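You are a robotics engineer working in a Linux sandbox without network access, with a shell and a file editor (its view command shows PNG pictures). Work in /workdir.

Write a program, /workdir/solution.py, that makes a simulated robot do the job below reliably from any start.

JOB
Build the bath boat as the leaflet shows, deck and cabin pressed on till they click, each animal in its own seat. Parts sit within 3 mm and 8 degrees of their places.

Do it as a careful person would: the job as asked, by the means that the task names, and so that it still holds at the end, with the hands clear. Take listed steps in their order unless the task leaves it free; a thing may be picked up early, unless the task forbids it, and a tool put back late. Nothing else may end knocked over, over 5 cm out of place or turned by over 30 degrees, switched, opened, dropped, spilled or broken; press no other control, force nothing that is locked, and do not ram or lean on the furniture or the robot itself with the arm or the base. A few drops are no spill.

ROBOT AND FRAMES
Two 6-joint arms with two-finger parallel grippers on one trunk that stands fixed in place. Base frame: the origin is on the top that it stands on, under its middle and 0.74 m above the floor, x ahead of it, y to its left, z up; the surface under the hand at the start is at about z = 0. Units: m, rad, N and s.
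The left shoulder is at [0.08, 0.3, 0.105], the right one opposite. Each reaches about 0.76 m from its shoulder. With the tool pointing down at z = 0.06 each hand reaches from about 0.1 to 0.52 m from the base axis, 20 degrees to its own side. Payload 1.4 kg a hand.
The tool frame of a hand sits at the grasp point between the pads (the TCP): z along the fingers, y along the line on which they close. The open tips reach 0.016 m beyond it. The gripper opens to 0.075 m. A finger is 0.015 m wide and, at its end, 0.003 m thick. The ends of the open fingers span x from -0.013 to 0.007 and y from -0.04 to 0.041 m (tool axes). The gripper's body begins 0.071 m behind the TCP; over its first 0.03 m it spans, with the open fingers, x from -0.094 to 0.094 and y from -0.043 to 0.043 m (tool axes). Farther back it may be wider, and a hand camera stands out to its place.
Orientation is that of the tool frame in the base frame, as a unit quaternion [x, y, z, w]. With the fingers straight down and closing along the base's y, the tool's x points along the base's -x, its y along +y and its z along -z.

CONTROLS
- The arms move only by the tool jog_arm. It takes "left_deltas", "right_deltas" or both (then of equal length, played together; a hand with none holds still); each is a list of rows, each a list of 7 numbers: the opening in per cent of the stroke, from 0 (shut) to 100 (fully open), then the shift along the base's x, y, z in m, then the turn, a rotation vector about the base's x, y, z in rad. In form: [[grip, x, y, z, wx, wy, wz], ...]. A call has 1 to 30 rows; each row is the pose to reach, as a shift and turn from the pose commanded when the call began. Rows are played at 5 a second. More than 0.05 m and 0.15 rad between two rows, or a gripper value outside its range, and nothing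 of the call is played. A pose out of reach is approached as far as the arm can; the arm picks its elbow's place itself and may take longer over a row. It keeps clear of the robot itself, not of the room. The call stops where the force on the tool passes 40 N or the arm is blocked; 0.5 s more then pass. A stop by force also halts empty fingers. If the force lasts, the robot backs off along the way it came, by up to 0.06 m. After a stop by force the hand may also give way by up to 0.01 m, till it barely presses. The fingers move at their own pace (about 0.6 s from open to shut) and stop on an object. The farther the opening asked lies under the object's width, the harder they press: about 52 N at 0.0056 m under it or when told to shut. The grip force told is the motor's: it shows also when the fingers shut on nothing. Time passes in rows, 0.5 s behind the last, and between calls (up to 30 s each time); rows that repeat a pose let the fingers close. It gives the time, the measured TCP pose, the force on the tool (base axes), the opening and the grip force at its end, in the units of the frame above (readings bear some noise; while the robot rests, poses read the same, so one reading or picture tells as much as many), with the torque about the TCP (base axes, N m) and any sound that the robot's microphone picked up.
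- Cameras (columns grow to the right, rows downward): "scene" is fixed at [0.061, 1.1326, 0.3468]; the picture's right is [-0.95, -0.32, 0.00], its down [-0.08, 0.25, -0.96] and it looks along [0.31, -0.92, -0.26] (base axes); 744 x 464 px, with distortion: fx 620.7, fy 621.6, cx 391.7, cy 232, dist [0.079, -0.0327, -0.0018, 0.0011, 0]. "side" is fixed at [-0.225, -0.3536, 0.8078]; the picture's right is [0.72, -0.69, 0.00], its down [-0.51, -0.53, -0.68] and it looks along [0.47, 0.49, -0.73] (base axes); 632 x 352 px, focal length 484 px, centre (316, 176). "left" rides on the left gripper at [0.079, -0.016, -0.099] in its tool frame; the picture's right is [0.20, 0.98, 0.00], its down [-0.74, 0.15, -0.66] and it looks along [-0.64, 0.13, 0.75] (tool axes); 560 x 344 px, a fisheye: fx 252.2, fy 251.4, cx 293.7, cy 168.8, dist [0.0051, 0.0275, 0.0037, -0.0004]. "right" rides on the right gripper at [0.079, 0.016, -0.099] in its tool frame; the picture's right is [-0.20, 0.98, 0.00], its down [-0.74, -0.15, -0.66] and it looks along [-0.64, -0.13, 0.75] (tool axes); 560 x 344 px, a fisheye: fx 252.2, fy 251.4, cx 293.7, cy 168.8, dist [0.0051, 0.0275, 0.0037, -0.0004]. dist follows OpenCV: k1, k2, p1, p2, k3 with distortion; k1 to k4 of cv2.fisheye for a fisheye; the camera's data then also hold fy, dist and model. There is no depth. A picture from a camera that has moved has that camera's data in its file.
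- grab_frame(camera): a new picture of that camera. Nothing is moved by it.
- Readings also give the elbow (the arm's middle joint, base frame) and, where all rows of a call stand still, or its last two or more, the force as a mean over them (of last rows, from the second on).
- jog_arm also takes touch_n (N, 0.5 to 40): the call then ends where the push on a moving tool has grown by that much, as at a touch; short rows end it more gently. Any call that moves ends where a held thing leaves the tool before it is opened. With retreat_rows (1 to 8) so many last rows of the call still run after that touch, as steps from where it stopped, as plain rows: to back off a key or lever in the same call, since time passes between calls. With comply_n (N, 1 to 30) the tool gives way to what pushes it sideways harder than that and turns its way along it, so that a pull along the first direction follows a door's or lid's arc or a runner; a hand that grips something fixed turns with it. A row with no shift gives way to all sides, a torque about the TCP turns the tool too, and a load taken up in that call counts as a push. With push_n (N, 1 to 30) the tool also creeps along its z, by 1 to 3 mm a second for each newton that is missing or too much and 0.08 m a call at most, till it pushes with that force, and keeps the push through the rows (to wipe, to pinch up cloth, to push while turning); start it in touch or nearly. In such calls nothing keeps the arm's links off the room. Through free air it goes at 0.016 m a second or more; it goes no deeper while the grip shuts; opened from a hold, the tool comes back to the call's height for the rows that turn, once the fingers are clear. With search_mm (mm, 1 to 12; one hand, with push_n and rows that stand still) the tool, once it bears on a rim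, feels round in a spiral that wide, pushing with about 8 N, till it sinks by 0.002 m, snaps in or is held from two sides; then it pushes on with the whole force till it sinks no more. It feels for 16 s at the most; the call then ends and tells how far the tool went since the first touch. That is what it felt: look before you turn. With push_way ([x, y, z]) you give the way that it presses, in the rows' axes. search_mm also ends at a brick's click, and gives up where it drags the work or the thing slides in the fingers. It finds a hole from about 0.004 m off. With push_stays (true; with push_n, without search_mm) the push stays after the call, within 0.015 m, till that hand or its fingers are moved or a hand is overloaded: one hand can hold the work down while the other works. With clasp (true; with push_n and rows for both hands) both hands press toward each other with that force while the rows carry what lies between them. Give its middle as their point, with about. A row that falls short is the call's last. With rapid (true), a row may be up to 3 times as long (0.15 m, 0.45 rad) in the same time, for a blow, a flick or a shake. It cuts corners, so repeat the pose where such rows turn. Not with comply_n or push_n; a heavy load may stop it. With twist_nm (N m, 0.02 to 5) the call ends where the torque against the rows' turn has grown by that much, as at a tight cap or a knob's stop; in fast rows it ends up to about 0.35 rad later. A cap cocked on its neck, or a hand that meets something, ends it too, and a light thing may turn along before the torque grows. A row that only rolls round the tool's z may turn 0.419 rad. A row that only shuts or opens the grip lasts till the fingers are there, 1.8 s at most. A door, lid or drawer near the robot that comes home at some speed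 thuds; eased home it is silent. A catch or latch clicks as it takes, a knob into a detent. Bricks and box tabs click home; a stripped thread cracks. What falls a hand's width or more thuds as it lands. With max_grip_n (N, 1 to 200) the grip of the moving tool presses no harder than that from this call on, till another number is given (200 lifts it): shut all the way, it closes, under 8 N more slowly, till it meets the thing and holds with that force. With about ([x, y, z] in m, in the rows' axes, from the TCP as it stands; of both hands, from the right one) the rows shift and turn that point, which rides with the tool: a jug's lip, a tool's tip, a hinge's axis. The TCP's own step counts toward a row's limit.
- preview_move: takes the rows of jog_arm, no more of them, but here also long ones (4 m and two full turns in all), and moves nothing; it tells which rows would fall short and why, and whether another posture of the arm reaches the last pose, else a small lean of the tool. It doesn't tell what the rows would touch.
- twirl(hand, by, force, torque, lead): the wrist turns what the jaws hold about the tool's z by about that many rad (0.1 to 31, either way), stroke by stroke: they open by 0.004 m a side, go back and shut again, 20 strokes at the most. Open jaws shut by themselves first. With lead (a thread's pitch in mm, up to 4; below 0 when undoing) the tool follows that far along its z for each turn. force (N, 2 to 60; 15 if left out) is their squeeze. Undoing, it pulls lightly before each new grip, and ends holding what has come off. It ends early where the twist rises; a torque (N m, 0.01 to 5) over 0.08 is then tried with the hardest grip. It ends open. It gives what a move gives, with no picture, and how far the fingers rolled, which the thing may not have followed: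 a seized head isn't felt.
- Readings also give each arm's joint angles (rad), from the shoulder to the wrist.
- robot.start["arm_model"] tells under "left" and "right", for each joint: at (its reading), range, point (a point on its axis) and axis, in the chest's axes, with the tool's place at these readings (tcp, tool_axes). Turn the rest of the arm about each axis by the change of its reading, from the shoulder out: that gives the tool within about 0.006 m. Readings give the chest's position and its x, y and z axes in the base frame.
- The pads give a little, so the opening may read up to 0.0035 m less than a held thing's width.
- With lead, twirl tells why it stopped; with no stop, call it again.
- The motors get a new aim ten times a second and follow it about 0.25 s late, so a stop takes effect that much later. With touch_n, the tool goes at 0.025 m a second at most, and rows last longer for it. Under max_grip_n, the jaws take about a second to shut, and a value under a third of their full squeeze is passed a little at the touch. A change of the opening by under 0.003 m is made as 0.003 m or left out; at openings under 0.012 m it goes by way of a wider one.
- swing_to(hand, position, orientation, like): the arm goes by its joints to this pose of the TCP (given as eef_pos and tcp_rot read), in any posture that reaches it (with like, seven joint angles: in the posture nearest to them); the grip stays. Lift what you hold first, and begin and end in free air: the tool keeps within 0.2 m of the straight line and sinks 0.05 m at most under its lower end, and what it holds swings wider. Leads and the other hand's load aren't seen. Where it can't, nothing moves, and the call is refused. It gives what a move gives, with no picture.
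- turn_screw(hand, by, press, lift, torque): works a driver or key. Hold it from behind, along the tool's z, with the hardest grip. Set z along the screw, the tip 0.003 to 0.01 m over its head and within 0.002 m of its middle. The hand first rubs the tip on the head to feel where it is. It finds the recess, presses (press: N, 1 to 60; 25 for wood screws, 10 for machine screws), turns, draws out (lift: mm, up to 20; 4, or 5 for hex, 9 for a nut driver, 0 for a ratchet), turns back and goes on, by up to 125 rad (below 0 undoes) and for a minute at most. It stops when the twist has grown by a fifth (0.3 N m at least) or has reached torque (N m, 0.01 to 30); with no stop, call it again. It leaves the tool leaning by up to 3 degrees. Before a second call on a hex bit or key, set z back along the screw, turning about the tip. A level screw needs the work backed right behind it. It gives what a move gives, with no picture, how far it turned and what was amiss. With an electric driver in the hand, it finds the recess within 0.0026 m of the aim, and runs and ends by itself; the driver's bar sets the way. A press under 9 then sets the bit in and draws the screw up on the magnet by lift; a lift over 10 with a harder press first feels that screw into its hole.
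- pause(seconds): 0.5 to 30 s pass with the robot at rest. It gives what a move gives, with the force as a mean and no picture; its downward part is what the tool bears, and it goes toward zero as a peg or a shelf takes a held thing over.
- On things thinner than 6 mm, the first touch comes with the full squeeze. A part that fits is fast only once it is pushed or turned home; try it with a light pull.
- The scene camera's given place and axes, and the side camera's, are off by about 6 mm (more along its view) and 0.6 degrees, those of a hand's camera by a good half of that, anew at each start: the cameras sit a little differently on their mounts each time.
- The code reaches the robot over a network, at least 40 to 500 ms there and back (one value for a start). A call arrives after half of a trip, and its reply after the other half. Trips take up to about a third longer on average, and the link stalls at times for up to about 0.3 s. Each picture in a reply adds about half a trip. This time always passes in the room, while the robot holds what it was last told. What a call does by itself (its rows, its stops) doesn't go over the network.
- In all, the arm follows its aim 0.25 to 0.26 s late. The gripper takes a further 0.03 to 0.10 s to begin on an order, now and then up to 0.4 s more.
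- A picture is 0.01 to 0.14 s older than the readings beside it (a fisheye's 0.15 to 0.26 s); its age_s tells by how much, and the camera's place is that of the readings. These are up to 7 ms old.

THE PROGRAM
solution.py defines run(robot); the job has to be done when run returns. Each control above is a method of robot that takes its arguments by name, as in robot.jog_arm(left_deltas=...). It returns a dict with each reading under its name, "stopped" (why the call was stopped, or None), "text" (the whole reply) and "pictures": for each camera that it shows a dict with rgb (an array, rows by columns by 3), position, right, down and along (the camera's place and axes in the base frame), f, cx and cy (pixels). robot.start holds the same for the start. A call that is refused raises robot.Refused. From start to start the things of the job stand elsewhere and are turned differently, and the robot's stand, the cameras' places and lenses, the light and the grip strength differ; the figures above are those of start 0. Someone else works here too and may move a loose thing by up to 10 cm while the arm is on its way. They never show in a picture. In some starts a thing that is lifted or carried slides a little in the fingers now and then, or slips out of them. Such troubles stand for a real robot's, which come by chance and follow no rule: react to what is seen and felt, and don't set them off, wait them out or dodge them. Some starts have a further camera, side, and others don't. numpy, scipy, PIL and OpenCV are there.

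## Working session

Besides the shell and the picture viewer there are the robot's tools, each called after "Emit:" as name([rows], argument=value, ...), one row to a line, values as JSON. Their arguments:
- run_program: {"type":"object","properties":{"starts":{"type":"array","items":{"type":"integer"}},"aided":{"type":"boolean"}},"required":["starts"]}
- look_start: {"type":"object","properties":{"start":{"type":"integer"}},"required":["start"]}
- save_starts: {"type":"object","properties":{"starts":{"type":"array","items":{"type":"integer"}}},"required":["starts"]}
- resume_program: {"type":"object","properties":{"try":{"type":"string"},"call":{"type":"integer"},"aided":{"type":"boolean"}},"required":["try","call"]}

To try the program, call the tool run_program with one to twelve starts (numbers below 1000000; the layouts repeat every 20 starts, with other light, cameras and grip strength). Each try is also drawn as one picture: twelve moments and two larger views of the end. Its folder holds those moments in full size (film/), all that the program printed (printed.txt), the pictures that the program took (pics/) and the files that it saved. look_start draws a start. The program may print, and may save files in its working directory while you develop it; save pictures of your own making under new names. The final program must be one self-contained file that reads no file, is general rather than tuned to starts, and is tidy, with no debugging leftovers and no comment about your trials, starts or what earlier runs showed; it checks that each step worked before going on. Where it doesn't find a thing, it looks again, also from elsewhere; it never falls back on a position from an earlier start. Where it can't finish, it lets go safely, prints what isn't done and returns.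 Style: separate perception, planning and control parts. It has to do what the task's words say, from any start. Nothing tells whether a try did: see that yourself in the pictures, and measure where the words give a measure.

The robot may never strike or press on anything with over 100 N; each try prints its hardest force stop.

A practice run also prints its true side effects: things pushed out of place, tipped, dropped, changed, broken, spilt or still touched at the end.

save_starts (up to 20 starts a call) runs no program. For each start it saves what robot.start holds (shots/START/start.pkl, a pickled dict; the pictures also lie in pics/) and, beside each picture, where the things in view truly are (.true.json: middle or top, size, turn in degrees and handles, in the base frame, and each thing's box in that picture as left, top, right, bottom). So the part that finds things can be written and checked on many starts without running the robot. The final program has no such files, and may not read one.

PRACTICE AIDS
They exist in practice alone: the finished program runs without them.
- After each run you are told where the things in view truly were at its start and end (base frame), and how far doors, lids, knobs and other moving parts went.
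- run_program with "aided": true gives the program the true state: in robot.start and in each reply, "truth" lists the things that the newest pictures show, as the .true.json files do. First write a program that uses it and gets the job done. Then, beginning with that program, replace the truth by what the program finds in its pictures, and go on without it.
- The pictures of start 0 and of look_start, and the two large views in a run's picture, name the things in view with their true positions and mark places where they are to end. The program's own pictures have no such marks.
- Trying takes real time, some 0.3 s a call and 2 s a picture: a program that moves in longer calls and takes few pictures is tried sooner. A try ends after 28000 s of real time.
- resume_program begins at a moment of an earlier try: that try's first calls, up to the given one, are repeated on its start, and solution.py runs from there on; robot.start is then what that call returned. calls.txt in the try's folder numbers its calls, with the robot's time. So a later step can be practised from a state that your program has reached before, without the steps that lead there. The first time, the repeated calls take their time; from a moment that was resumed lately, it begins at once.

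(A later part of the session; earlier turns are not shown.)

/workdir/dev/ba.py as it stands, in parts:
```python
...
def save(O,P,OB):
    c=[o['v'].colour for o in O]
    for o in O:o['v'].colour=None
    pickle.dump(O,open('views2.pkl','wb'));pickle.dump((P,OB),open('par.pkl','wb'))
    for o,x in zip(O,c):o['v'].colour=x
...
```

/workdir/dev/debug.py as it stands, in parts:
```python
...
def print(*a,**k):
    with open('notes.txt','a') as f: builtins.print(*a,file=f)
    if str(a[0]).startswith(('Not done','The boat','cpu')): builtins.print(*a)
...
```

```bash
cd /workdir; md5sum solution.py final_050.py; ls runs | tail -8; ls runs/050_start304; ls runs/050_start304/film; cat runs/050_start304/printed.txt; cat dev/judge.py
```

```text
65a3b6ae2f2a283fd2d48b0c2a4f67c3  solution.py
65a3b6ae2f2a283fd2d48b0c2a4f67c3  final_050.py
049_start256
049_start257
049_start258
050_start300
050_start301
050_start302
050_start303
050_start304
calls.txt
film
film.png
pics
printed.txt
solution.py
00_0s.png
01_62s.png
02_117s.png
03_176s.png
04_251s.png
05_356s.png
06_440s.png
07_612s.png
08_842s.png
09_1045s.png
10_1224s.png
11_1427s.png
At the wheel: the wheel isn't seen where it was.
At the fox: the fox has slipped out.
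At the fox: the fox lies otherwise than planned for.
The boat is built.
# judge.py < text : end poses against the hull; each line "START: <the 'truly, at the end' list>"
import re,sys,math
W={'ballast weight':(10,0,12,180),'paddle wheel':(-107.5,0,30,180),'wheel hood':(-107,0,53,180),'cabin roof':(-38,0,85,180),
   'flag mast':(-46.5,0,119,360),'toy lifebuoy':(106.5,0,50,0),'toy lion':(63.5,0,71,360),'toy giraffe':(24.5,21.5,80,360),
   'toy fox':(25,-21.5,72,360),'boat deck':(0,0,48,360),'boat cabin':(-38,0,62,180),'boat funnel':(-38,0,102,0)}
for line in sys.stdin:
    if ':' not in line: continue
    tag,rest=line.split(':',1)
    T=[(m[0].strip(),[1e3*float(v) for v in m[1].split(',')],float(m[2])) for m in re.findall(r'([a-z ]+) middle \[([^\]]+)\], turned (-?[\d.]+)',rest)]
    h=next(t for t in T if t[0]=='boat hull'); c,s=math.cos(math.radians(h[2])),math.sin(math.radians(h[2]))
    worst=[];seen=[]
    for n,p,a in T:
        if n not in W: continue
        dx,dy=p[0]-h[1][0],p[1]-h[1][1]; x,y=c*dx+s*dy,-s*dx+c*dy; w=W[n]
        wx=w[0]+(math.copysign(22,x-w[0]) if n=='boat funnel' else 0)
        e=math.dist((x,y,p[2]),(wx,w[1],w[2])); t=abs((a-h[2]+w[3]/2)%w[3]-w[3]/2) if w[3] else 0
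        worst.append((e,t,n));seen.append(n)
    a=max(worst);b=max(worst,key=lambda w:w[1])
    print(tag,'n=%d'%len(seen),'missing',set(W)-set(seen),'worst %.1f mm (%s), %.0f deg (%s)'%(a[0],a[2],b[1],b[2]))
```

View /workdir/runs/050_start304/film.png

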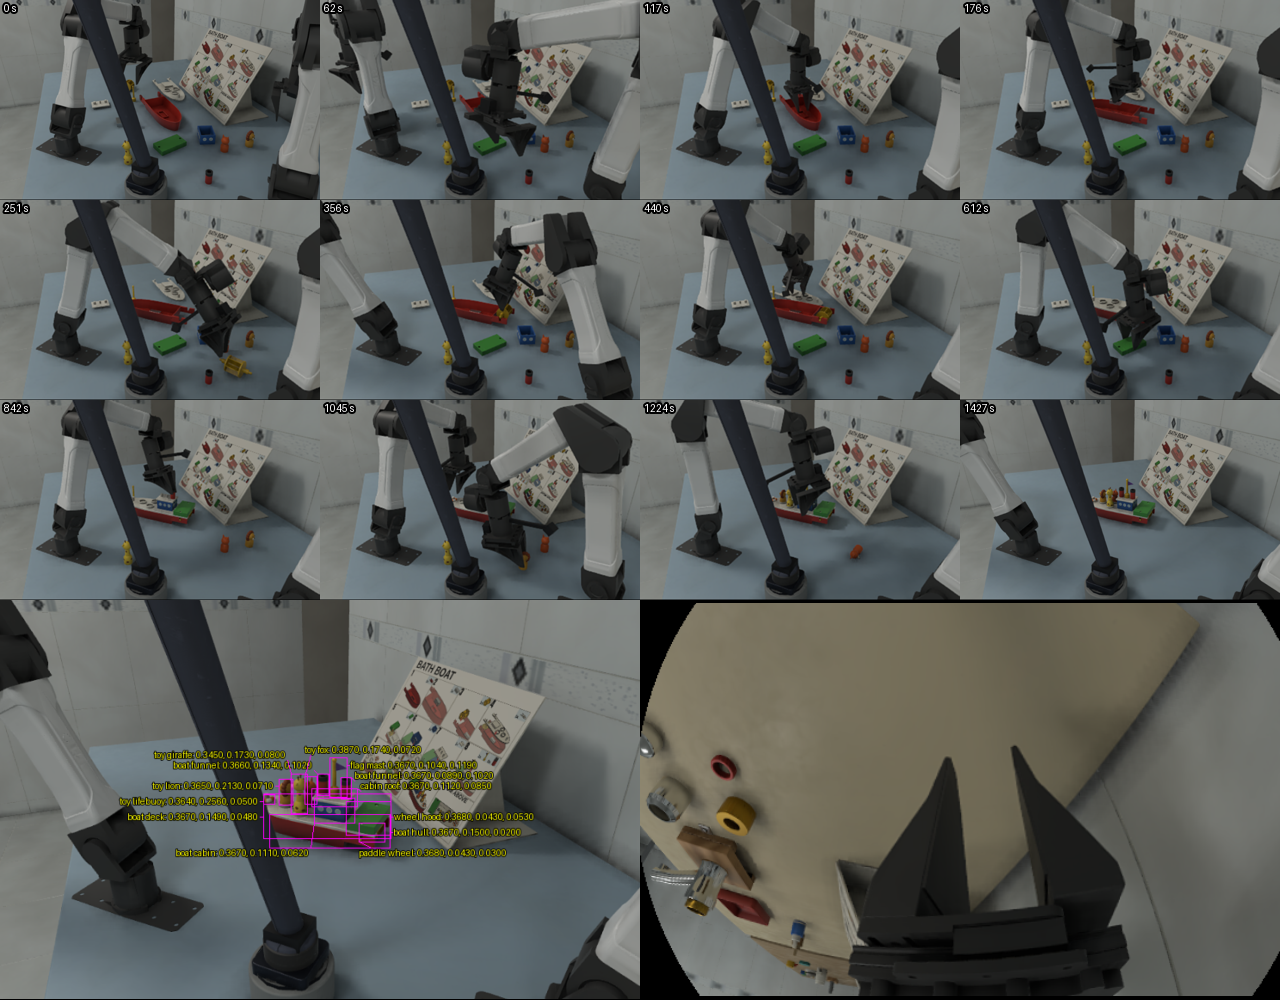

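```bash
cd /workdir; ls runs/050_start304/pics | head -80; grep -n "" runs/050_start304/calls.txt | sed -n 1,10p; wc -l runs/050_start304/calls.txt
```

```text
000_left.json
000_left.png
000_right.json
000_right.png
000_scene.json
000_scene.png
000_side.json
000_side.png
003_right.json
003_right.png
006_left.json
006_left.png
010_left.json
010_left.png
013_left.json
013_left.png
017_right.json
017_right.png
020_left.json
020_left.png
029_right.json
029_right.png
033_left.json
033_left.png
037_left.json
037_left.png
040_left.json
040_left.png
042_left.json
042_left.png
046_left.json
046_left.png
050_left.json
050_left.png
059_left.json
059_left.png
064_left.json
064_left.png
067_left.json
067_left.png
069_left.json
069_left.png
072_left.json
072_left.png
076_left.json
076_left.png
078_left.json
078_left.png
081_left.json
081_left.png
083_left.json
083_left.png
087_left.json
087_left.png
093_left.json
093_left.png
098_left.json
098_left.png
100_left.json
100_left.png
103_left.json
103_left.png
106_left.json
106_left.png
110_left.json
110_left.png
118_left.json
118_left.png
127_right.json
127_right.png
131_right.json
131_right.png
135_right.json
135_right.png
137_right.json
137_right.png
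139_right.json
139_right.png
142_right.json
142_right.png
1:1 19.3 s jog_arm
2:2 19.7 s grab_frame
3:3 27.6 s jog_arm
4:4 28.0 s grab_frame
5:5 36.2 s jog_arm
6:6 39.0 s jog_arm
7:7 39.4 s grab_frame
8:8 45.3 s jog_arm
9:9 45.6 s grab_frame
10:10 52.6 s jog_arm
616 runs/050_start304/calls.txt
```

```bash
cd /workdir; python3 - <<'E'
from PIL import Image, ImageDraw
import glob,re,os
d='runs/050_start304/pics/'
fs=sorted(f for f in glob.glob(d+'*.png') if 83<=int(os.path.basename(f)[:3])<=175)
print([os.path.basename(f) for f in fs])
W,H=400,246
n=len(fs);cols=4;rows=(n+cols-1)//cols
im=Image.new('RGB',(W*cols,H*rows))
for i,f in enumerate(fs):
    p=Image.open(f).convert('RGB').resize((W,H));ImageDraw.Draw(p).text((4,4),os.path.basename(f),fill=(255,255,0))
    im.paste(p,(W*(i%cols),H*(i//cols)))
im.save('/workdir/dev/m304.png');print(im.size)
E
```

```text
['083_left.png', '087_left.png', '093_left.png', '098_left.png', '100_left.png', '103_left.png', '106_left.png', '110_left.png', '118_left.png', '127_right.png', '131_right.png', '135_right.png', '137_right.png', '139_right.png', '142_right.png', '144_right.png', '147_right.png', '151_right.png', '153_right.png', '155_right.png', '157_right.png', '160_right.png', '162_right.png', '165_right.png', '170_right.png']
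(1600, 1722)
```

View /workdir/dev/m304.png

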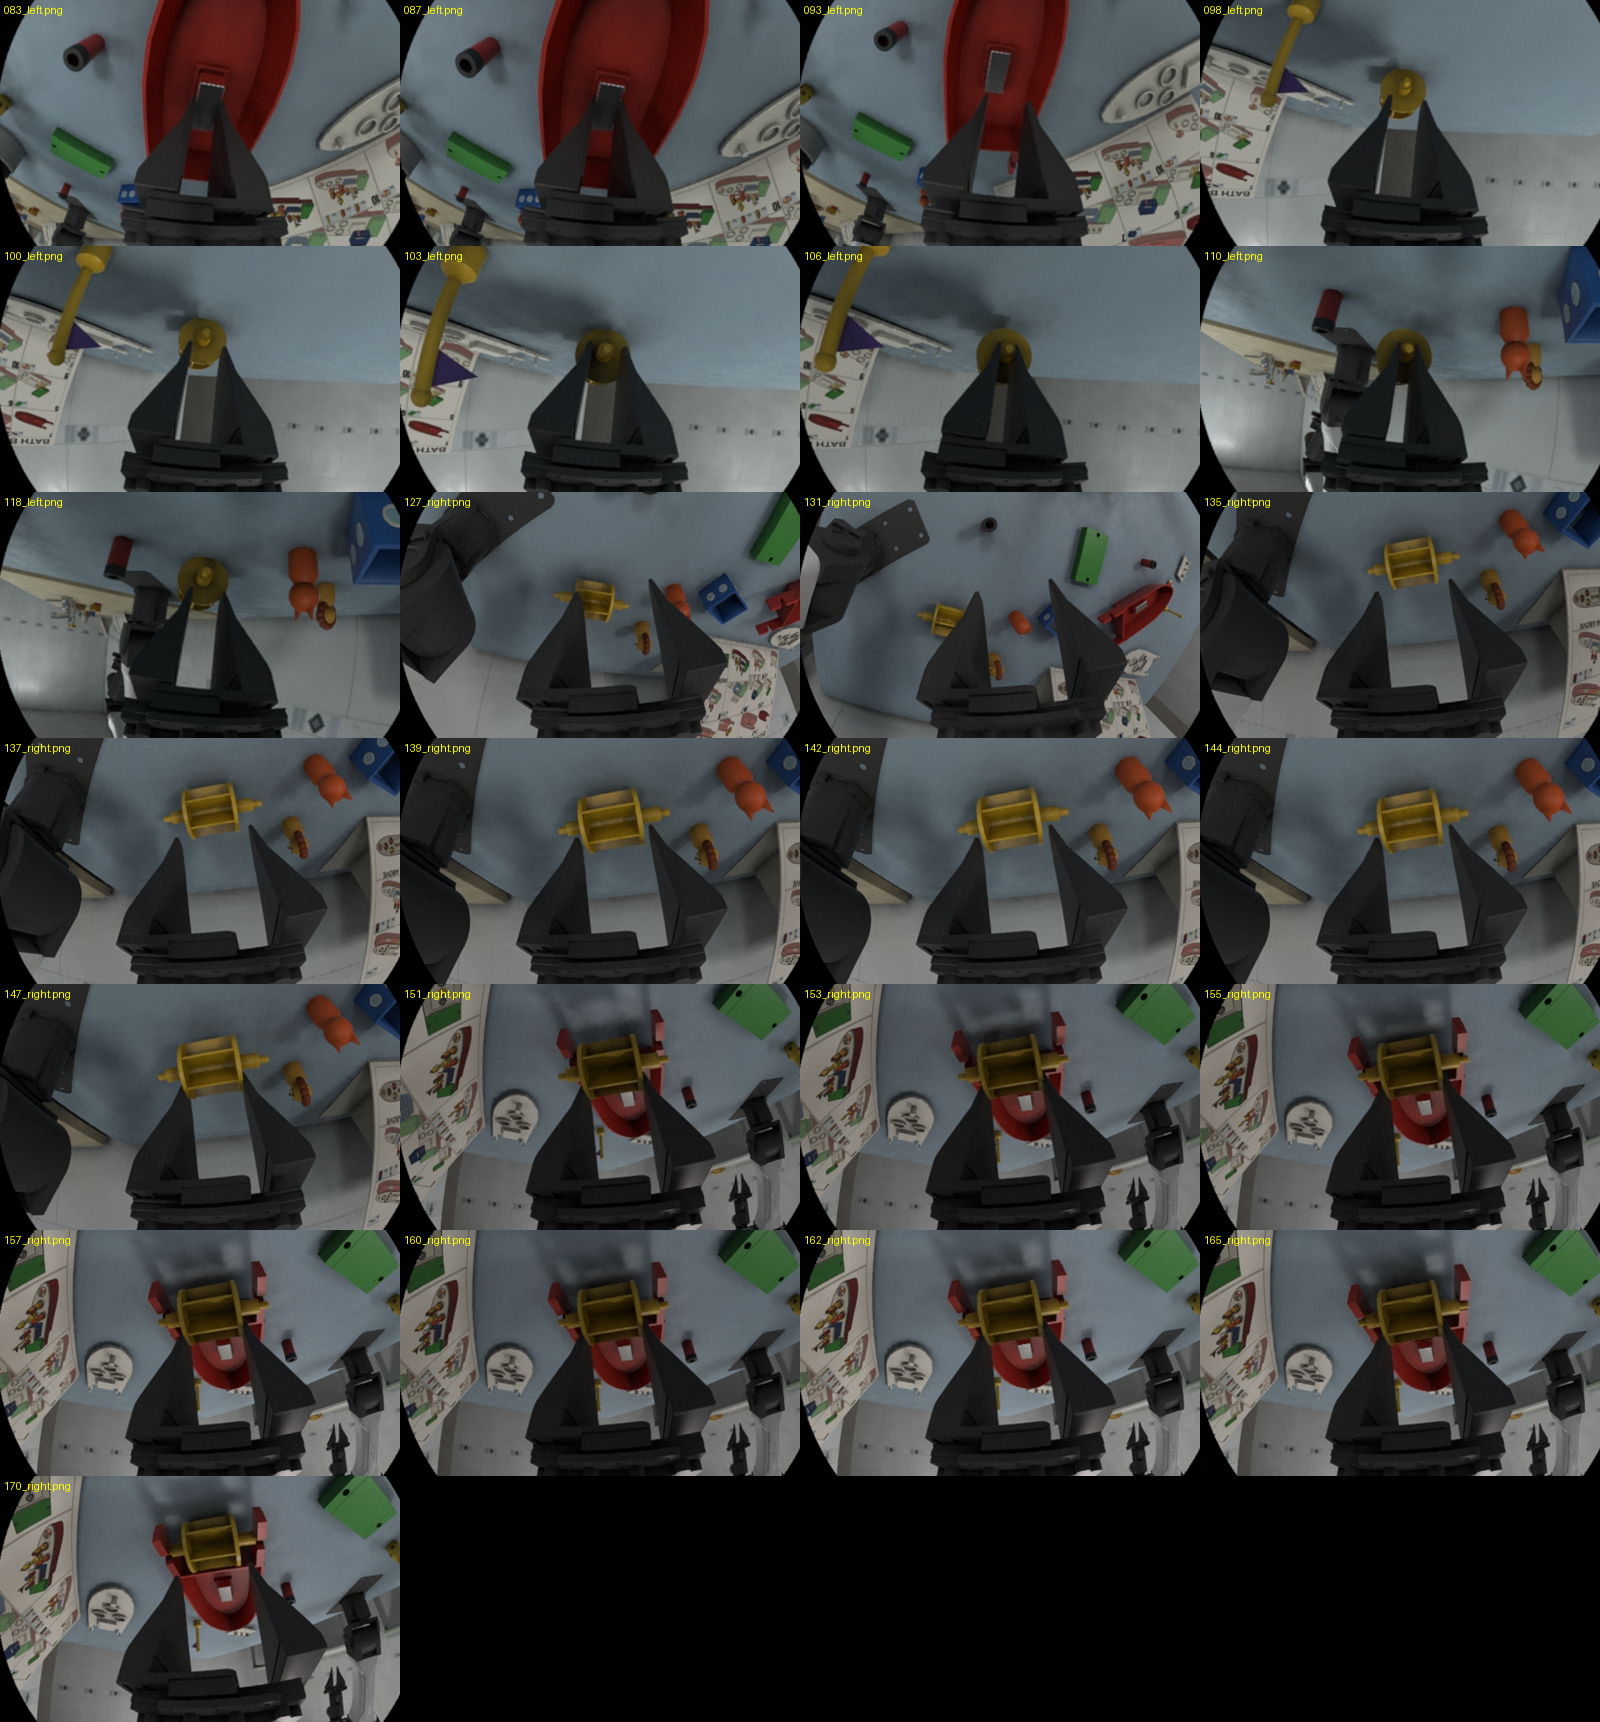

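Emit:
run_program(starts=[305,306,307,308,309])

```text
start 305: the program ran to its end; ended at 1072 s after 527 calls; force stops 0; side effects: none; picture: runs/051_start305/film.png
truly, at the start (base frame, m): boat hull middle [0.259, 0.146, 0.02], turned -43.0 degrees; ballast weight middle [0.303, -0.117, 0.008], turned -96.0 degrees; paddle wheel middle [0.267, 0.489, 0.022], turned -116.0 degrees; wheel hood middle [0.173, -0.188, 0.008], turned -44.0 degrees; cabin roof middle [0.505, 0.173, 0.012], turned 121.0 degrees; boat funnel middle [0.389, 0.238, 0.017], turned 62.0 degrees; boat funnel middle [0.226, 0.036, 0.017], turned -17.0 degrees; flag mast middle [0.034, -0.143, 0.034], turned 25.0 degrees; toy lifebuoy middle [0.348, 0.204, 0.005], turned 97.0 degrees; toy lion middle [0.41, 0.187, 0.026], turned 104.0 degrees; toy giraffe middle [0.47, 0.078, 0.035], turned 178.0 degrees; toy fox middle [0.086, -0.024, 0.027], turned 84.0 degrees; boat deck middle [0.589, 0.36, 0.013], turned -16.0 degrees; boat cabin middle [0.174, -0.05, 0.017], turned 11.0 degrees; boat leaflet middle [0.616, -0.026, 0.133], turned -132.0 degrees
truly, at the end (base frame, m): boat hull middle [0.316, 0.075, 0.02], turned -60.0 degrees; ballast weight middle [0.321, 0.066, 0.012], turned -61.0 degrees; paddle wheel middle [0.263, 0.168, 0.03], turned 120.0 degrees; wheel hood middle [0.262, 0.168, 0.053], turned 120.0 degrees; cabin roof middle [0.296, 0.109, 0.085], turned 120.0 degrees; boat funnel middle [0.285, 0.128, 0.102], turned 40.0 degrees; boat funnel middle [0.307, 0.089, 0.102], turned -12.0 degrees; flag mast middle [0.292, 0.116, 0.119], turned -60.0 degrees; toy lifebuoy middle [0.369, -0.017, 0.05], turned 60.0 degrees; toy lion middle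 [0.348, 0.02, 0.071], turned -63.0 degrees; toy giraffe middle [0.346, 0.065, 0.08], turned -59.0 degrees; toy fox middle [0.31, 0.044, 0.072], turned -61.0 degrees; boat deck middle [0.316, 0.076, 0.048], turned -60.0 degrees; boat cabin middle [0.297, 0.109, 0.062], turned -60.0 degrees
At the giraffe: the giraffe doesn't sit right.
At the fox: the fox doesn't sit right.
The boat is built.

start 306: the program ran to its end; ended at 1086 s after 546 calls; force stops 0; side effects: none; picture: runs/051_start306/film.png
truly, at the start (base frame, m): boat hull middle [0.388, 0.095, 0.02], turned -132.0 degrees; ballast weight middle [0.379, -0.083, 0.008], turned 61.0 degrees; paddle wheel middle [0.576, 0.277, 0.022], turned -117.0 degrees; wheel hood middle [0.168, -0.061, 0.008], turned 144.0 degrees; cabin roof middle [0.58, 0.43, 0.012], turned -65.0 degrees; boat funnel middle [0.361, -0.161, 0.017], turned -152.0 degrees; boat funnel middle [0.254, -0.244, 0.017], turned -51.0 degrees; flag mast middle [0.461, -0.009, 0.034], turned 168.0 degrees; toy lifebuoy middle [0.282, -0.1, 0.005], turned 58.0 degrees; toy lion middle [0.292, 0.137, 0.026], turned 68.0 degrees; toy giraffe middle [0.319, -0.246, 0.035], turned -78.0 degrees; toy fox middle [0.401, -0.282, 0.027], turned 40.0 degrees; boat deck middle [0.613, 0.138, 0.013], turned -135.0 degrees; boat cabin middle [0.136, 0.133, 0.017], turned 173.0 degrees; boat leaflet middle [0.591, -0.121, 0.133], turned -137.0 degrees
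truly, at the end (base frame, m): boat hull middle [0.334, 0.32, 0.02], turned 136.0 degrees; ballast weight middle [0.327, 0.327, 0.012], turned 135.0 degrees; paddle wheel middle [0.411, 0.244, 0.03], turned 136.0 degrees; wheel hood middle [0.41, 0.245, 0.053], turned -44.0 degrees; cabin roof middle [0.361, 0.293, 0.085], turned -44.0 degrees; boat funnel middle [0.377, 0.278, 0.102], turned -108.0 degrees; boat funnel middle [0.345, 0.309, 0.102], turned 129.0 degrees; flag mast middle [0.366, 0.288, 0.119], turned 135.0 degrees; toy lifebuoy middle [0.257, 0.395, 0.05], turned 136.0 degrees; toy lion middle [0.288, 0.364, 0.071], turned 136.0 degrees; toy giraffe middle [0.302, 0.322, 0.08], turned 136.0 degrees; toy fox middle [0.332, 0.353, 0.072], turned 134.0 degrees; boat deck middle [0.334, 0.32, 0.048], turned 136.0 degrees; boat cabin middle [0.361, 0.293, 0.062], turned 136.0 degrees; boat leaflet middle [0.591, -0.121, 0.133], turned -137.0 degrees
At the deck: the deck isn't seen where it was.
At the fore funnel: the fore funnel isn't seen where it was.
The boat is built.

start 307: the program ran to its end; ended at 1000 s after 522 calls; force stops 0; side effects: none; picture: runs/051_start307/film.png
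truly, at the start (base frame, m): boat hull middle [0.382, 0.068, 0.02], turned -136.0 degrees; ballast weight middle [0.401, -0.045, 0.008], turned -52.0 degrees; paddle wheel middle [0.249, 0.118, 0.022], turned 145.0 degrees; wheel hood middle [0.324, -0.141, 0.008], turned -139.0 degrees; cabin roof middle [0.586, 0.373, 0.012], turned -179.0 degrees; boat funnel middle [0.088, 0.025, 0.017], turned -87.0 degrees; boat funnel middle [0.498, 0.184, 0.017], turned 159.0 degrees; flag mast middle [0.153, -0.11, 0.034], turned -50.0 degrees; toy lifebuoy middle [0.487, 0.323, 0.005], turned 135.0 degrees; toy lion middle [0.212, -0.068, 0.026], turned -69.0 degrees; toy giraffe middle [0.143, 0.225, 0.035], turned -152.0 degrees; toy fox middle [0.08, -0.039, 0.027], turned -71.0 degrees; boat deck middle [0.558, 0.065, 0.013], turned -139.0 degrees; boat cabin middle [-0.078, -0.114, 0.017], turned -170.0 degrees; boat leaflet middle [0.603, -0.135, 0.133], turned -136.0 degrees
truly, at the end (base frame, m): boat hull middle [0.341, 0.226, 0.02], turned -58.0 degrees; ballast weight middle [0.346, 0.217, 0.012], turned -59.0 degrees; paddle wheel middle [0.285, 0.317, 0.03], turned -58.0 degrees; wheel hood middle [0.285, 0.317, 0.053], turned -59.0 degrees; cabin roof middle [0.32, 0.259, 0.085], turned 122.0 degrees; boat funnel middle [0.332, 0.239, 0.102], turned -178.0 degrees; boat funnel middle [0.308, 0.277, 0.102], turned 170.0 degrees; flag mast middle [0.316, 0.265, 0.119], turned -59.0 degrees; toy lifebuoy middle [0.397, 0.135, 0.05], turned 121.0 degrees; toy lion middle [0.374, 0.172, 0.071], turned -59.0 degrees; toy giraffe middle [0.371, 0.217, 0.08], turned -59.0 degrees; toy fox middle [0.336, 0.193, 0.072], turned -57.0 degrees; boat deck middle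 [0.341, 0.226, 0.048], turned -59.0 degrees; boat cabin middle [0.321, 0.258, 0.062], turned -59.0 degrees; boat leaflet middle [0.603, -0.135, 0.133], turned -136.0 degrees
At the wheel: the wheel isn't seen where it was.
The boat is built.

start 308: the program ran to its end; ended at 1236 s after 553 calls; force stops 0; side effects: none; picture: runs/051_start308/film.png
truly, at the start (base frame, m): boat hull middle [0.373, 0.135, 0.02], turned -135.0 degrees; ballast weight middle [0.277, -0.081, 0.008], turned -34.0 degrees; paddle wheel middle [0.303, 0.392, 0.022], turned -130.0 degrees; wheel hood middle [0.207, 0.147, 0.008], turned 43.0 degrees; cabin roof middle [0.739, 0.322, 0.012], turned -93.0 degrees; boat funnel middle [0.201, 0.281, 0.017], turned 58.0 degrees; boat funnel middle [0.235, -0.175, 0.017], turned -70.0 degrees; flag mast middle [0.291, 0.208, 0.034], turned 174.0 degrees; toy lifebuoy middle [0.237, -0.004, 0.005], turned 135.0 degrees; toy lion middle [0.058, -0.076, 0.026], turned 105.0 degrees; toy giraffe middle [0.186, 0.058, 0.035], turned -28.0 degrees; toy fox middle [0.172, -0.019, 0.027], turned -146.0 degrees; boat deck middle [0.456, 0.453, 0.013], turned 134.0 degrees; boat cabin middle [0.059, 0.09, 0.017], turned 119.0 degrees; boat leaflet middle [0.595, -0.021, 0.133], turned -142.0 degrees
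truly, at the end (base frame, m): boat hull middle [0.376, 0.132, 0.02], turned -136.0 degrees; ballast weight middle [0.368, 0.125, 0.012], turned 44.0 degrees; paddle wheel middle [0.453, 0.206, 0.03], turned -136.0 degrees; wheel hood middle [0.453, 0.206, 0.053], turned 44.0 degrees; cabin roof middle [0.403, 0.159, 0.085], turned -136.0 degrees; boat funnel middle [0.388, 0.143, 0.102], turned -1.0 degrees; boat funnel middle [0.419, 0.174, 0.102], turned -11.0 degrees; flag mast middle [0.41, 0.164, 0.119], turned -138.0 degrees; toy lifebuoy middle [0.3, 0.059, 0.05], turned 149.0 degrees; toy lion middle [0.331, 0.088, 0.071], turned -135.0 degrees; toy giraffe middle [0.374, 0.099, 0.08], turned -135.0 degrees; toy fox middle [0.344, 0.131, 0.072], turned -136.0 degrees; boat deck middle [0.376, 0.132, 0.048], turned -136.0 degrees; boat cabin middle [0.404, 0.159, 0.062], turned -136.0 degrees
At the roof: the roof isn't seen where it was.
At the lion: the right arm fell short.
The boat is built.

start 309: the program ran to its end; ended at 1919 s after 643 calls; force stops 0; side effects: none; picture: runs/051_start309/film.png
truly, at the start (base frame, m): boat hull middle [0.49, -0.066, 0.02], turned -180.0 degrees; ballast weight middle [0.143, -0.241, 0.008], turned -133.0 degrees; paddle wheel middle [0.695, -0.039, 0.022], turned 100.0 degrees; wheel hood middle [0.26, -0.183, 0.008], turned -90.0 degrees; cabin roof middle [0.729, 0.129, 0.012], turned -20.0 degrees; boat funnel middle [0.424, -0.194, 0.017], turned 170.0 degrees; boat funnel middle [0.346, -0.207, 0.017], turned 43.0 degrees; flag mast middle [0.43, 0.085, 0.034], turned 118.0 degrees; toy lifebuoy middle [0.525, 0.023, 0.005], turned 24.0 degrees; toy lion middle [0.375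, 0.132, 0.026], turned 147.0 degrees; toy giraffe middle [0.006, -0.136, 0.035], turned 111.0 degrees; toy fox middle [0.217, 0.1, 0.027], turned 58.0 degrees; boat deck middle [0.682, -0.19, 0.013], turned 179.0 degrees; boat cabin middle [0.263, -0.018, 0.017], turned -158.0 degrees; boat leaflet middle [0.453, -0.363, 0.133], turned -179.0 degrees
truly, at the end (base frame, m): boat hull middle [0.299, 0.172, 0.02], turned 88.0 degrees; ballast weight middle [0.3, 0.183, 0.012], turned -92.0 degrees; paddle wheel middle [0.799, -0.036, 0.023], turned -148.0 degrees; wheel hood middle [0.26, -0.183, 0.008], turned -90.0 degrees; cabin roof middle [0.729, 0.129, 0.012], turned -20.0 degrees; boat funnel middle [0.424, -0.194, 0.017], turned 170.0 degrees; boat funnel middle [0.346, -0.207, 0.017], turned 43.0 degrees; flag mast middle [0.43, 0.085, 0.034], turned 118.0 degrees; toy lifebuoy middle [0.525, 0.023, 0.005], turned 24.0 degrees; toy lion middle [0.293, -0.077, 0.026], turned 89.0 degrees; toy giraffe middle [0.006, -0.136, 0.035], turned 111.0 degrees; toy fox middle [0.121, 0.129, 0.027], turned 89.0 degrees; boat deck middle [0.682, -0.19, 0.013], turned 179.0 degrees; boat cabin middle [0.144, -0.101, 0.017], turned -120.0 degrees; boat leaflet middle [0.453, -0.363, 0.133], turned -179.0 degrees
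At the wheel: the wheel isn't seen where it was.
At the wheel: no grasp is in reach.
At the wheel: no grasp is in reach.
At the wheel: no grasp is in reach.
At the wheel: no grasp is in reach.
At the wheel: no grasp is in reach.
At the wheel: no grasp is in reach.
At the wheel: no grasp is in reach.
At the wheel: no grasp is in reach.
Not done: wheel, deck, hood, cabin, roof, aft funnel, fore funnel, mast, lifebuoy, lion, giraffe, fox
```

```bash
cd /workdir; python3 dev/judge.py <<'E'
305: boat hull middle [0.316, 0.075, 0.02], turned -60.0 degrees; ballast weight middle [0.321, 0.066, 0.012], turned -61.0 degrees; paddle wheel middle [0.263, 0.168, 0.03], turned 120.0 degrees; wheel hood middle [0.262, 0.168, 0.053], turned 120.0 degrees; cabin roof middle [0.296, 0.109, 0.085], turned 120.0 degrees; boat funnel middle [0.285, 0.128, 0.102], turned 40.0 degrees; boat funnel middle [0.307, 0.089, 0.102], turned -12.0 degrees; flag mast middle [0.292, 0.116, 0.119], turned -60.0 degrees; toy lifebuoy middle [0.369, -0.017, 0.05], turned 60.0 degrees; toy lion middle [0.348, 0.02, 0.071], turned -63.0 degrees; toy giraffe middle [0.346, 0.065, 0.08], turned -59.0 degrees; toy fox middle [0.31, 0.044, 0.072], turned -61.0 degrees; boat deck middle [0.316, 0.076, 0.048], turned -60.0 degrees; boat cabin middle [0.297, 0.109, 0.062], turned -60.0 degrees
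306: boat hull middle [0.334, 0.32, 0.02], turned 136.0 degrees; ballast weight middle [0.327, 0.327, 0.012], turned 135.0 degrees; paddle wheel middle [0.411, 0.244, 0.03], turned 136.0 degrees; wheel hood middle [0.41, 0.245, 0.053], turned -44.0 degrees; cabin roof middle [0.361, 0.293, 0.085], turned -44.0 degrees; boat funnel middle [0.377, 0.278, 0.102], turned -108.0 degrees; boat funnel middle [0.345, 0.309, 0.102], turned 129.0 degrees; flag mast middle [0.366, 0.288, 0.119], turned 135.0 degrees; toy lifebuoy middle [0.257, 0.395, 0.05], turned 136.0 degrees; toy lion middle [0.288, 0.364, 0.071], turned 136.0 degrees; toy giraffe middle [0.302, 0.322, 0.08], turned 136.0 degrees; toy fox middle [0.332, 0.353, 0.072], turned 134.0 degrees; boat deck middle [0.334, 0.32, 0.048], turned 136.0 degrees; boat cabin middle [0.361, 0.293, 0.062], turned 136.0 degrees; boat leaflet middle [0.591, -0.121, 0.133], turned -137.0 degrees
307: boat hull middle [0.341, 0.226, 0.02], turned -58.0 degrees; ballast weight middle [0.346, 0.217, 0.012], turned -59.0 degrees; paddle wheel middle [0.285, 0.317, 0.03], turned -58.0 degrees; wheel hood middle [0.285, 0.317, 0.053], turned -59.0 degrees; cabin roof middle [0.32, 0.259, 0.085], turned 122.0 degrees; boat funnel middle [0.332, 0.239, 0.102], turned -178.0 degrees; boat funnel middle [0.308, 0.277, 0.102], turned 170.0 degrees; flag mast middle [0.316, 0.265, 0.119], turned -59.0 degrees; toy lifebuoy middle [0.397, 0.135, 0.05], turned 121.0 degrees; toy lion middle [0.374, 0.172, 0.071], turned -59.0 degrees; toy giraffe middle [0.371, 0.217, 0.08], turned -59.0 degrees; toy fox middle [0.336, 0.193, 0.072], turned -57.0 degrees; boat deck middle [0.341, 0.226, 0.048], turned -59.0 degrees; boat cabin middle [0.321, 0.258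, 0.062], turned -59.0 degrees; boat leaflet middle [0.603, -0.135, 0.133], turned -136.0 degrees
308: boat hull middle [0.376, 0.132, 0.02], turned -136.0 degrees; ballast weight middle [0.368, 0.125, 0.012], turned 44.0 degrees; paddle wheel middle [0.453, 0.206, 0.03], turned -136.0 degrees; wheel hood middle [0.453, 0.206, 0.053], turned 44.0 degrees; cabin roof middle [0.403, 0.159, 0.085], turned -136.0 degrees; boat funnel middle [0.388, 0.143, 0.102], turned -1.0 degrees; boat funnel middle [0.419, 0.174, 0.102], turned -11.0 degrees; flag mast middle [0.41, 0.164, 0.119], turned -138.0 degrees; toy lifebuoy middle [0.3, 0.059, 0.05], turned 149.0 degrees; toy lion middle [0.331, 0.088, 0.071], turned -135.0 degrees; toy giraffe middle [0.374, 0.099, 0.08], turned -135.0 degrees; toy fox middle [0.344, 0.131, 0.072], turned -136.0 degrees; boat deck middle [0.376, 0.132, 0.048], turned -136.0 degrees; boat cabin middle [0.404, 0.159, 0.062], turned -136.0 degrees
E
cat runs/051_start309/calls.txt | awk '{print}' | sed -n 1,400p | awk 'NR%4==0' | tr '\n' ';' | cut -c1-3000
```

```text
305 n=13 missing set() worst 1.5 mm (cabin roof), 3 deg (toy lion)
306 n=13 missing set() worst 1.5 mm (flag mast), 2 deg (toy fox)
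307 n=13 missing set() worst 1.3 mm (toy giraffe), 1 deg (ballast weight)
308 n=13 missing set() worst 1.3 mm (toy fox), 2 deg (flag mast)
4 35.1 s jog_arm;8 46.6 s grab_frame;12 64.9 s jog_arm;16 77.5 s jog_arm;20 87.7 s jog_arm;24 99.8 s jog_arm;28 109.1 s grab_frame;32 135.5 s jog_arm;36 143.4 s grab_frame;40 159.2 s jog_arm;44 169.8 s jog_arm;48 181.1 s jog_arm;52 193.4 s jog_arm;56 204.7 s jog_arm;60 218.0 s jog_arm;64 227.3 s jog_arm;68 238.5 s jog_arm;72 256.2 s jog_arm;76 269.7 s grab_frame;80 278.8 s grab_frame;84 288.1 s jog_arm;88 296.2 s grab_frame;92 306.3 s jog_arm;96 311.6 s grab_frame;100 332.6 s jog_arm;104 341.5 s jog_arm;108 347.4 s grab_frame;112 357.7 s grab_frame;116 367.0 s grab_frame;120 376.0 s grab_frame;124 385.1 s jog_arm;128 391.3 s jog_arm;132 406.6 s jog_arm;136 419.8 s jog_arm;140 426.6 s grab_frame;144 436.6 s grab_frame;148 451.1 s jog_arm;152 465.3 s jog_arm;156 473.9 s grab_frame;160 487.0 s jog_arm;164 501.2 s jog_arm;168 509.5 s grab_frame;172 518.3 s jog_arm;176 526.0 s jog_arm;180 533.3 s jog_arm;184 547.6 s jog_arm;188 559.2 s jog_arm;192 567.7 s jog_arm;196 573.8 s grab_frame;200 583.3 s jog_arm;204 592.9 s jog_arm;208 602.6 s grab_frame;212 611.9 s jog_arm;216 620.8 s jog_arm;220 627.9 s jog_arm;224 644.2 s jog_arm;228 649.2 s jog_arm;232 662.3 s jog_arm;236 677.6 s jog_arm;240 686.8 s jog_arm;244 697.8 s jog_arm;248 711.0 s jog_arm;252 725.5 s jog_arm;256 737.2 s grab_frame;260 751.3 s jog_arm;264 764.9 s jog_arm;268 775.3 s jog_arm;272 782.7 s grab_frame;276 796.2 s jog_arm;280 805.4 s jog_arm;284 817.2 s jog_arm;288 829.6 s jog_arm;292 851.0 s jog_arm;296 864.2 s jog_arm;300 871.6 s grab_frame;304 899.5 s jog_arm;308 909.6 s jog_arm;312 917.1 s grab_frame;316 930.9 s jog_arm;320 939.9 s jog_arm;324 949.3 s grab_frame;328 963.0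 s grab_frame;332 973.8 s grab_frame;336 983.8 s grab_frame;340 1001.4 s jog_arm;344 1012.8 s jog_arm;348 1021.3 s grab_frame;352 1040.3 s jog_arm;356 1047.1 s grab_frame;360 1062.5 s jog_arm;364 1071.8 s jog_arm;368 1084.5 s jog_arm;372 1094.6 s jog_arm;376 1104.3 s grab_frame;380 1118.7 s jog_arm;384 1127.2 s jog_arm;388 1137.2 s jog_arm;392 1149.2 s jog_arm;396 1157.3 s grab_frame;400 1171.0 s grab_frame;
```

View /workdir/runs/051_start309/film.png

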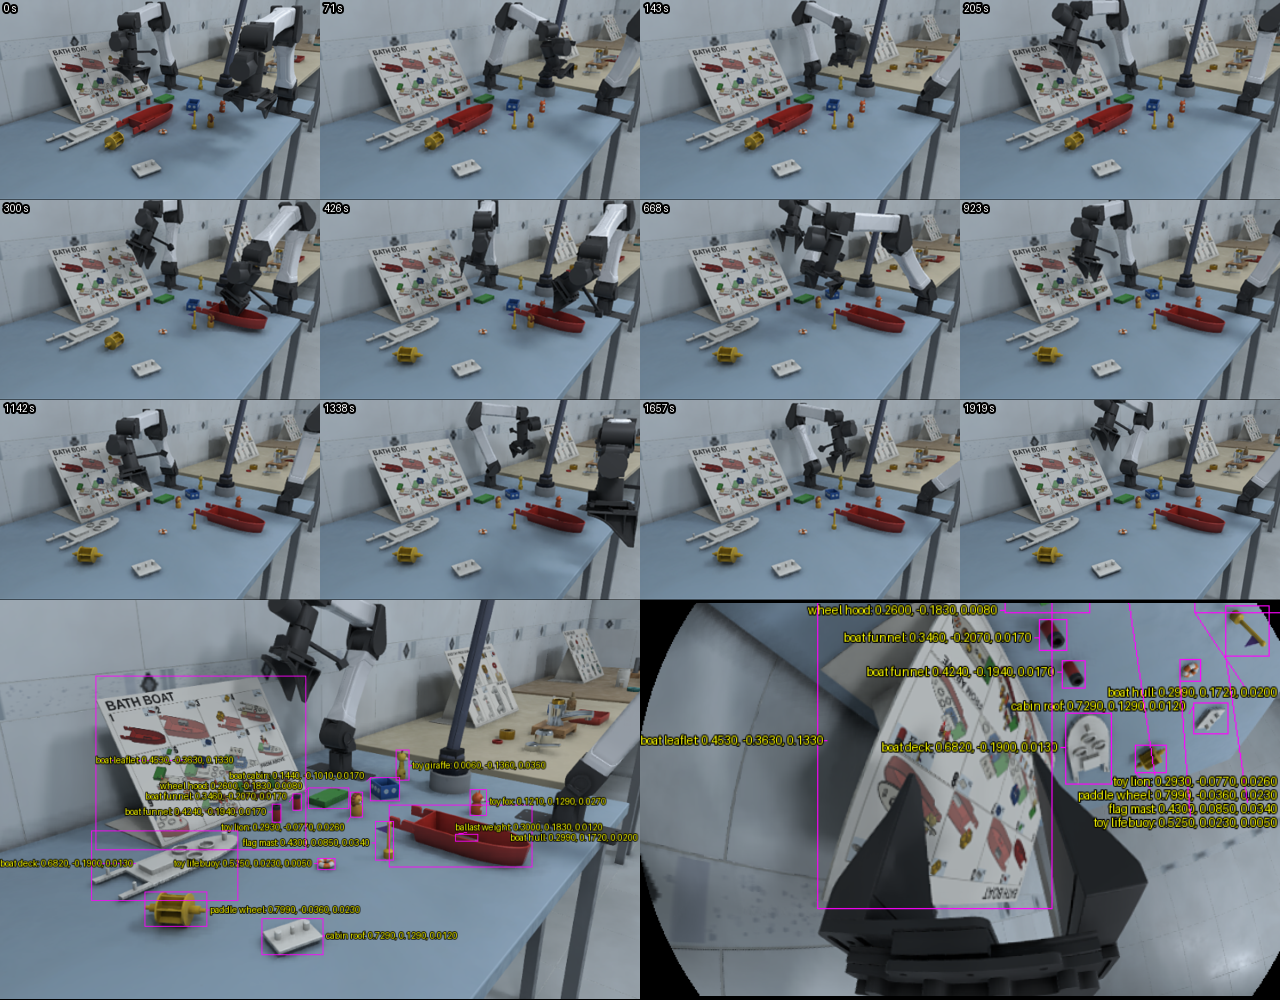

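```bash
cd /workdir; sed -n 96,150p runs/051_start309/calls.txt | tr '\n' ';'; echo; python3 - <<'E'
from PIL import Image, ImageDraw
import glob,re,os,json
d='runs/051_start309/pics/'
fs=sorted(f for f in glob.glob(d+'*.png') if 93<=int(os.path.basename(f)[:3])<=150)
for f in fs:
    j=json.load(open(f[:-4]+'.json'));print(os.path.basename(f),[round(v,3) for v in j['position']])
W,H=400,246
n=len(fs);cols=4;rows=(n+cols-1)//cols
im=Image.new('RGB',(W*cols,H*rows))
for i,f in enumerate(fs):
    p=Image.open(f).convert('RGB').resize((W,H));ImageDraw.Draw(p).text((4,4),os.path.basename(f),fill=(255,255,0))
    im.paste(p,(W*(i%cols),H*(i//cols)))
im.save('/workdir/dev/m309.png');print(im.size)
E
```

```text
96 311.6 s grab_frame;97 318.1 s jog_arm;98 324.2 s jog_arm;99 328.0 s jog_arm;100 332.6 s jog_arm;101 332.9 s grab_frame;102 336.9 s jog_arm;103 337.3 s grab_frame;104 341.5 s jog_arm;105 341.8 s grab_frame;106 343.7 s jog_arm;107 347.0 s jog_arm;108 347.4 s grab_frame;109 353.1 s jog_arm;110 353.5 s grab_frame;111 357.4 s jog_arm;112 357.7 s grab_frame;113 362.0 s jog_arm;114 362.4 s grab_frame;115 366.6 s jog_arm;116 367.0 s grab_frame;117 371.1 s jog_arm;118 371.5 s grab_frame;119 375.7 s jog_arm;120 376.0 s grab_frame;121 380.5 s jog_arm;122 382.4 s jog_arm;123 382.9 s grab_frame;124 385.1 s jog_arm;125 386.4 s jog_arm;126 387.7 s jog_arm;127 389.8 s jog_arm;128 391.3 s jog_arm;129 391.7 s grab_frame;130 398.2 s jog_arm;131 403.2 s jog_arm;132 406.6 s jog_arm;133 407.0 s grab_frame;134 414.1 s jog_arm;135 415.5 s jog_arm;136 419.8 s jog_arm;137 421.2 s jog_arm;138 421.6 s grab_frame;139 426.2 s jog_arm;140 426.6 s grab_frame;141 433.1 s jog_arm;142 434.8 s jog_arm;143 436.3 s jog_arm;144 436.6 s grab_frame;145 441.9 s jog_arm;146 442.3 s grab_frame;147 448.2 s jog_arm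;148 451.1 s jog_arm;149 451.5 s grab_frame;150 456.1 s jog_arm;
093_right.png [0.311, -0.127, 0.25]
099_left.png [0.34, -0.101, 0.106]
102_left.png [0.342, -0.092, 0.086]
104_left.png [0.358, -0.094, 0.078]
106_left.png [0.355, -0.092, 0.071]
110_left.png [0.358, -0.093, 0.121]
113_left.png [0.269, 0.309, 0.088]
122_left.png [0.281, 0.31, 0.112]
128_left.png [0.236, -0.118, 0.075]
131_left.png [0.227, -0.125, 0.064]
133_left.png [0.212, -0.138, 0.043]
136_left.png [0.215, -0.14, 0.104]
138_left.png [0.278, 0.319, 0.073]
141_left.png [0.275, 0.318, 0.057]
143_left.png [0.278, 0.317, 0.052]
145_left.png [0.278, 0.316, 0.051]
147_left.png [0.276, 0.317, 0.053]
149_left.png [0.277, 0.316, 0.051]
(1600, 1230)
```

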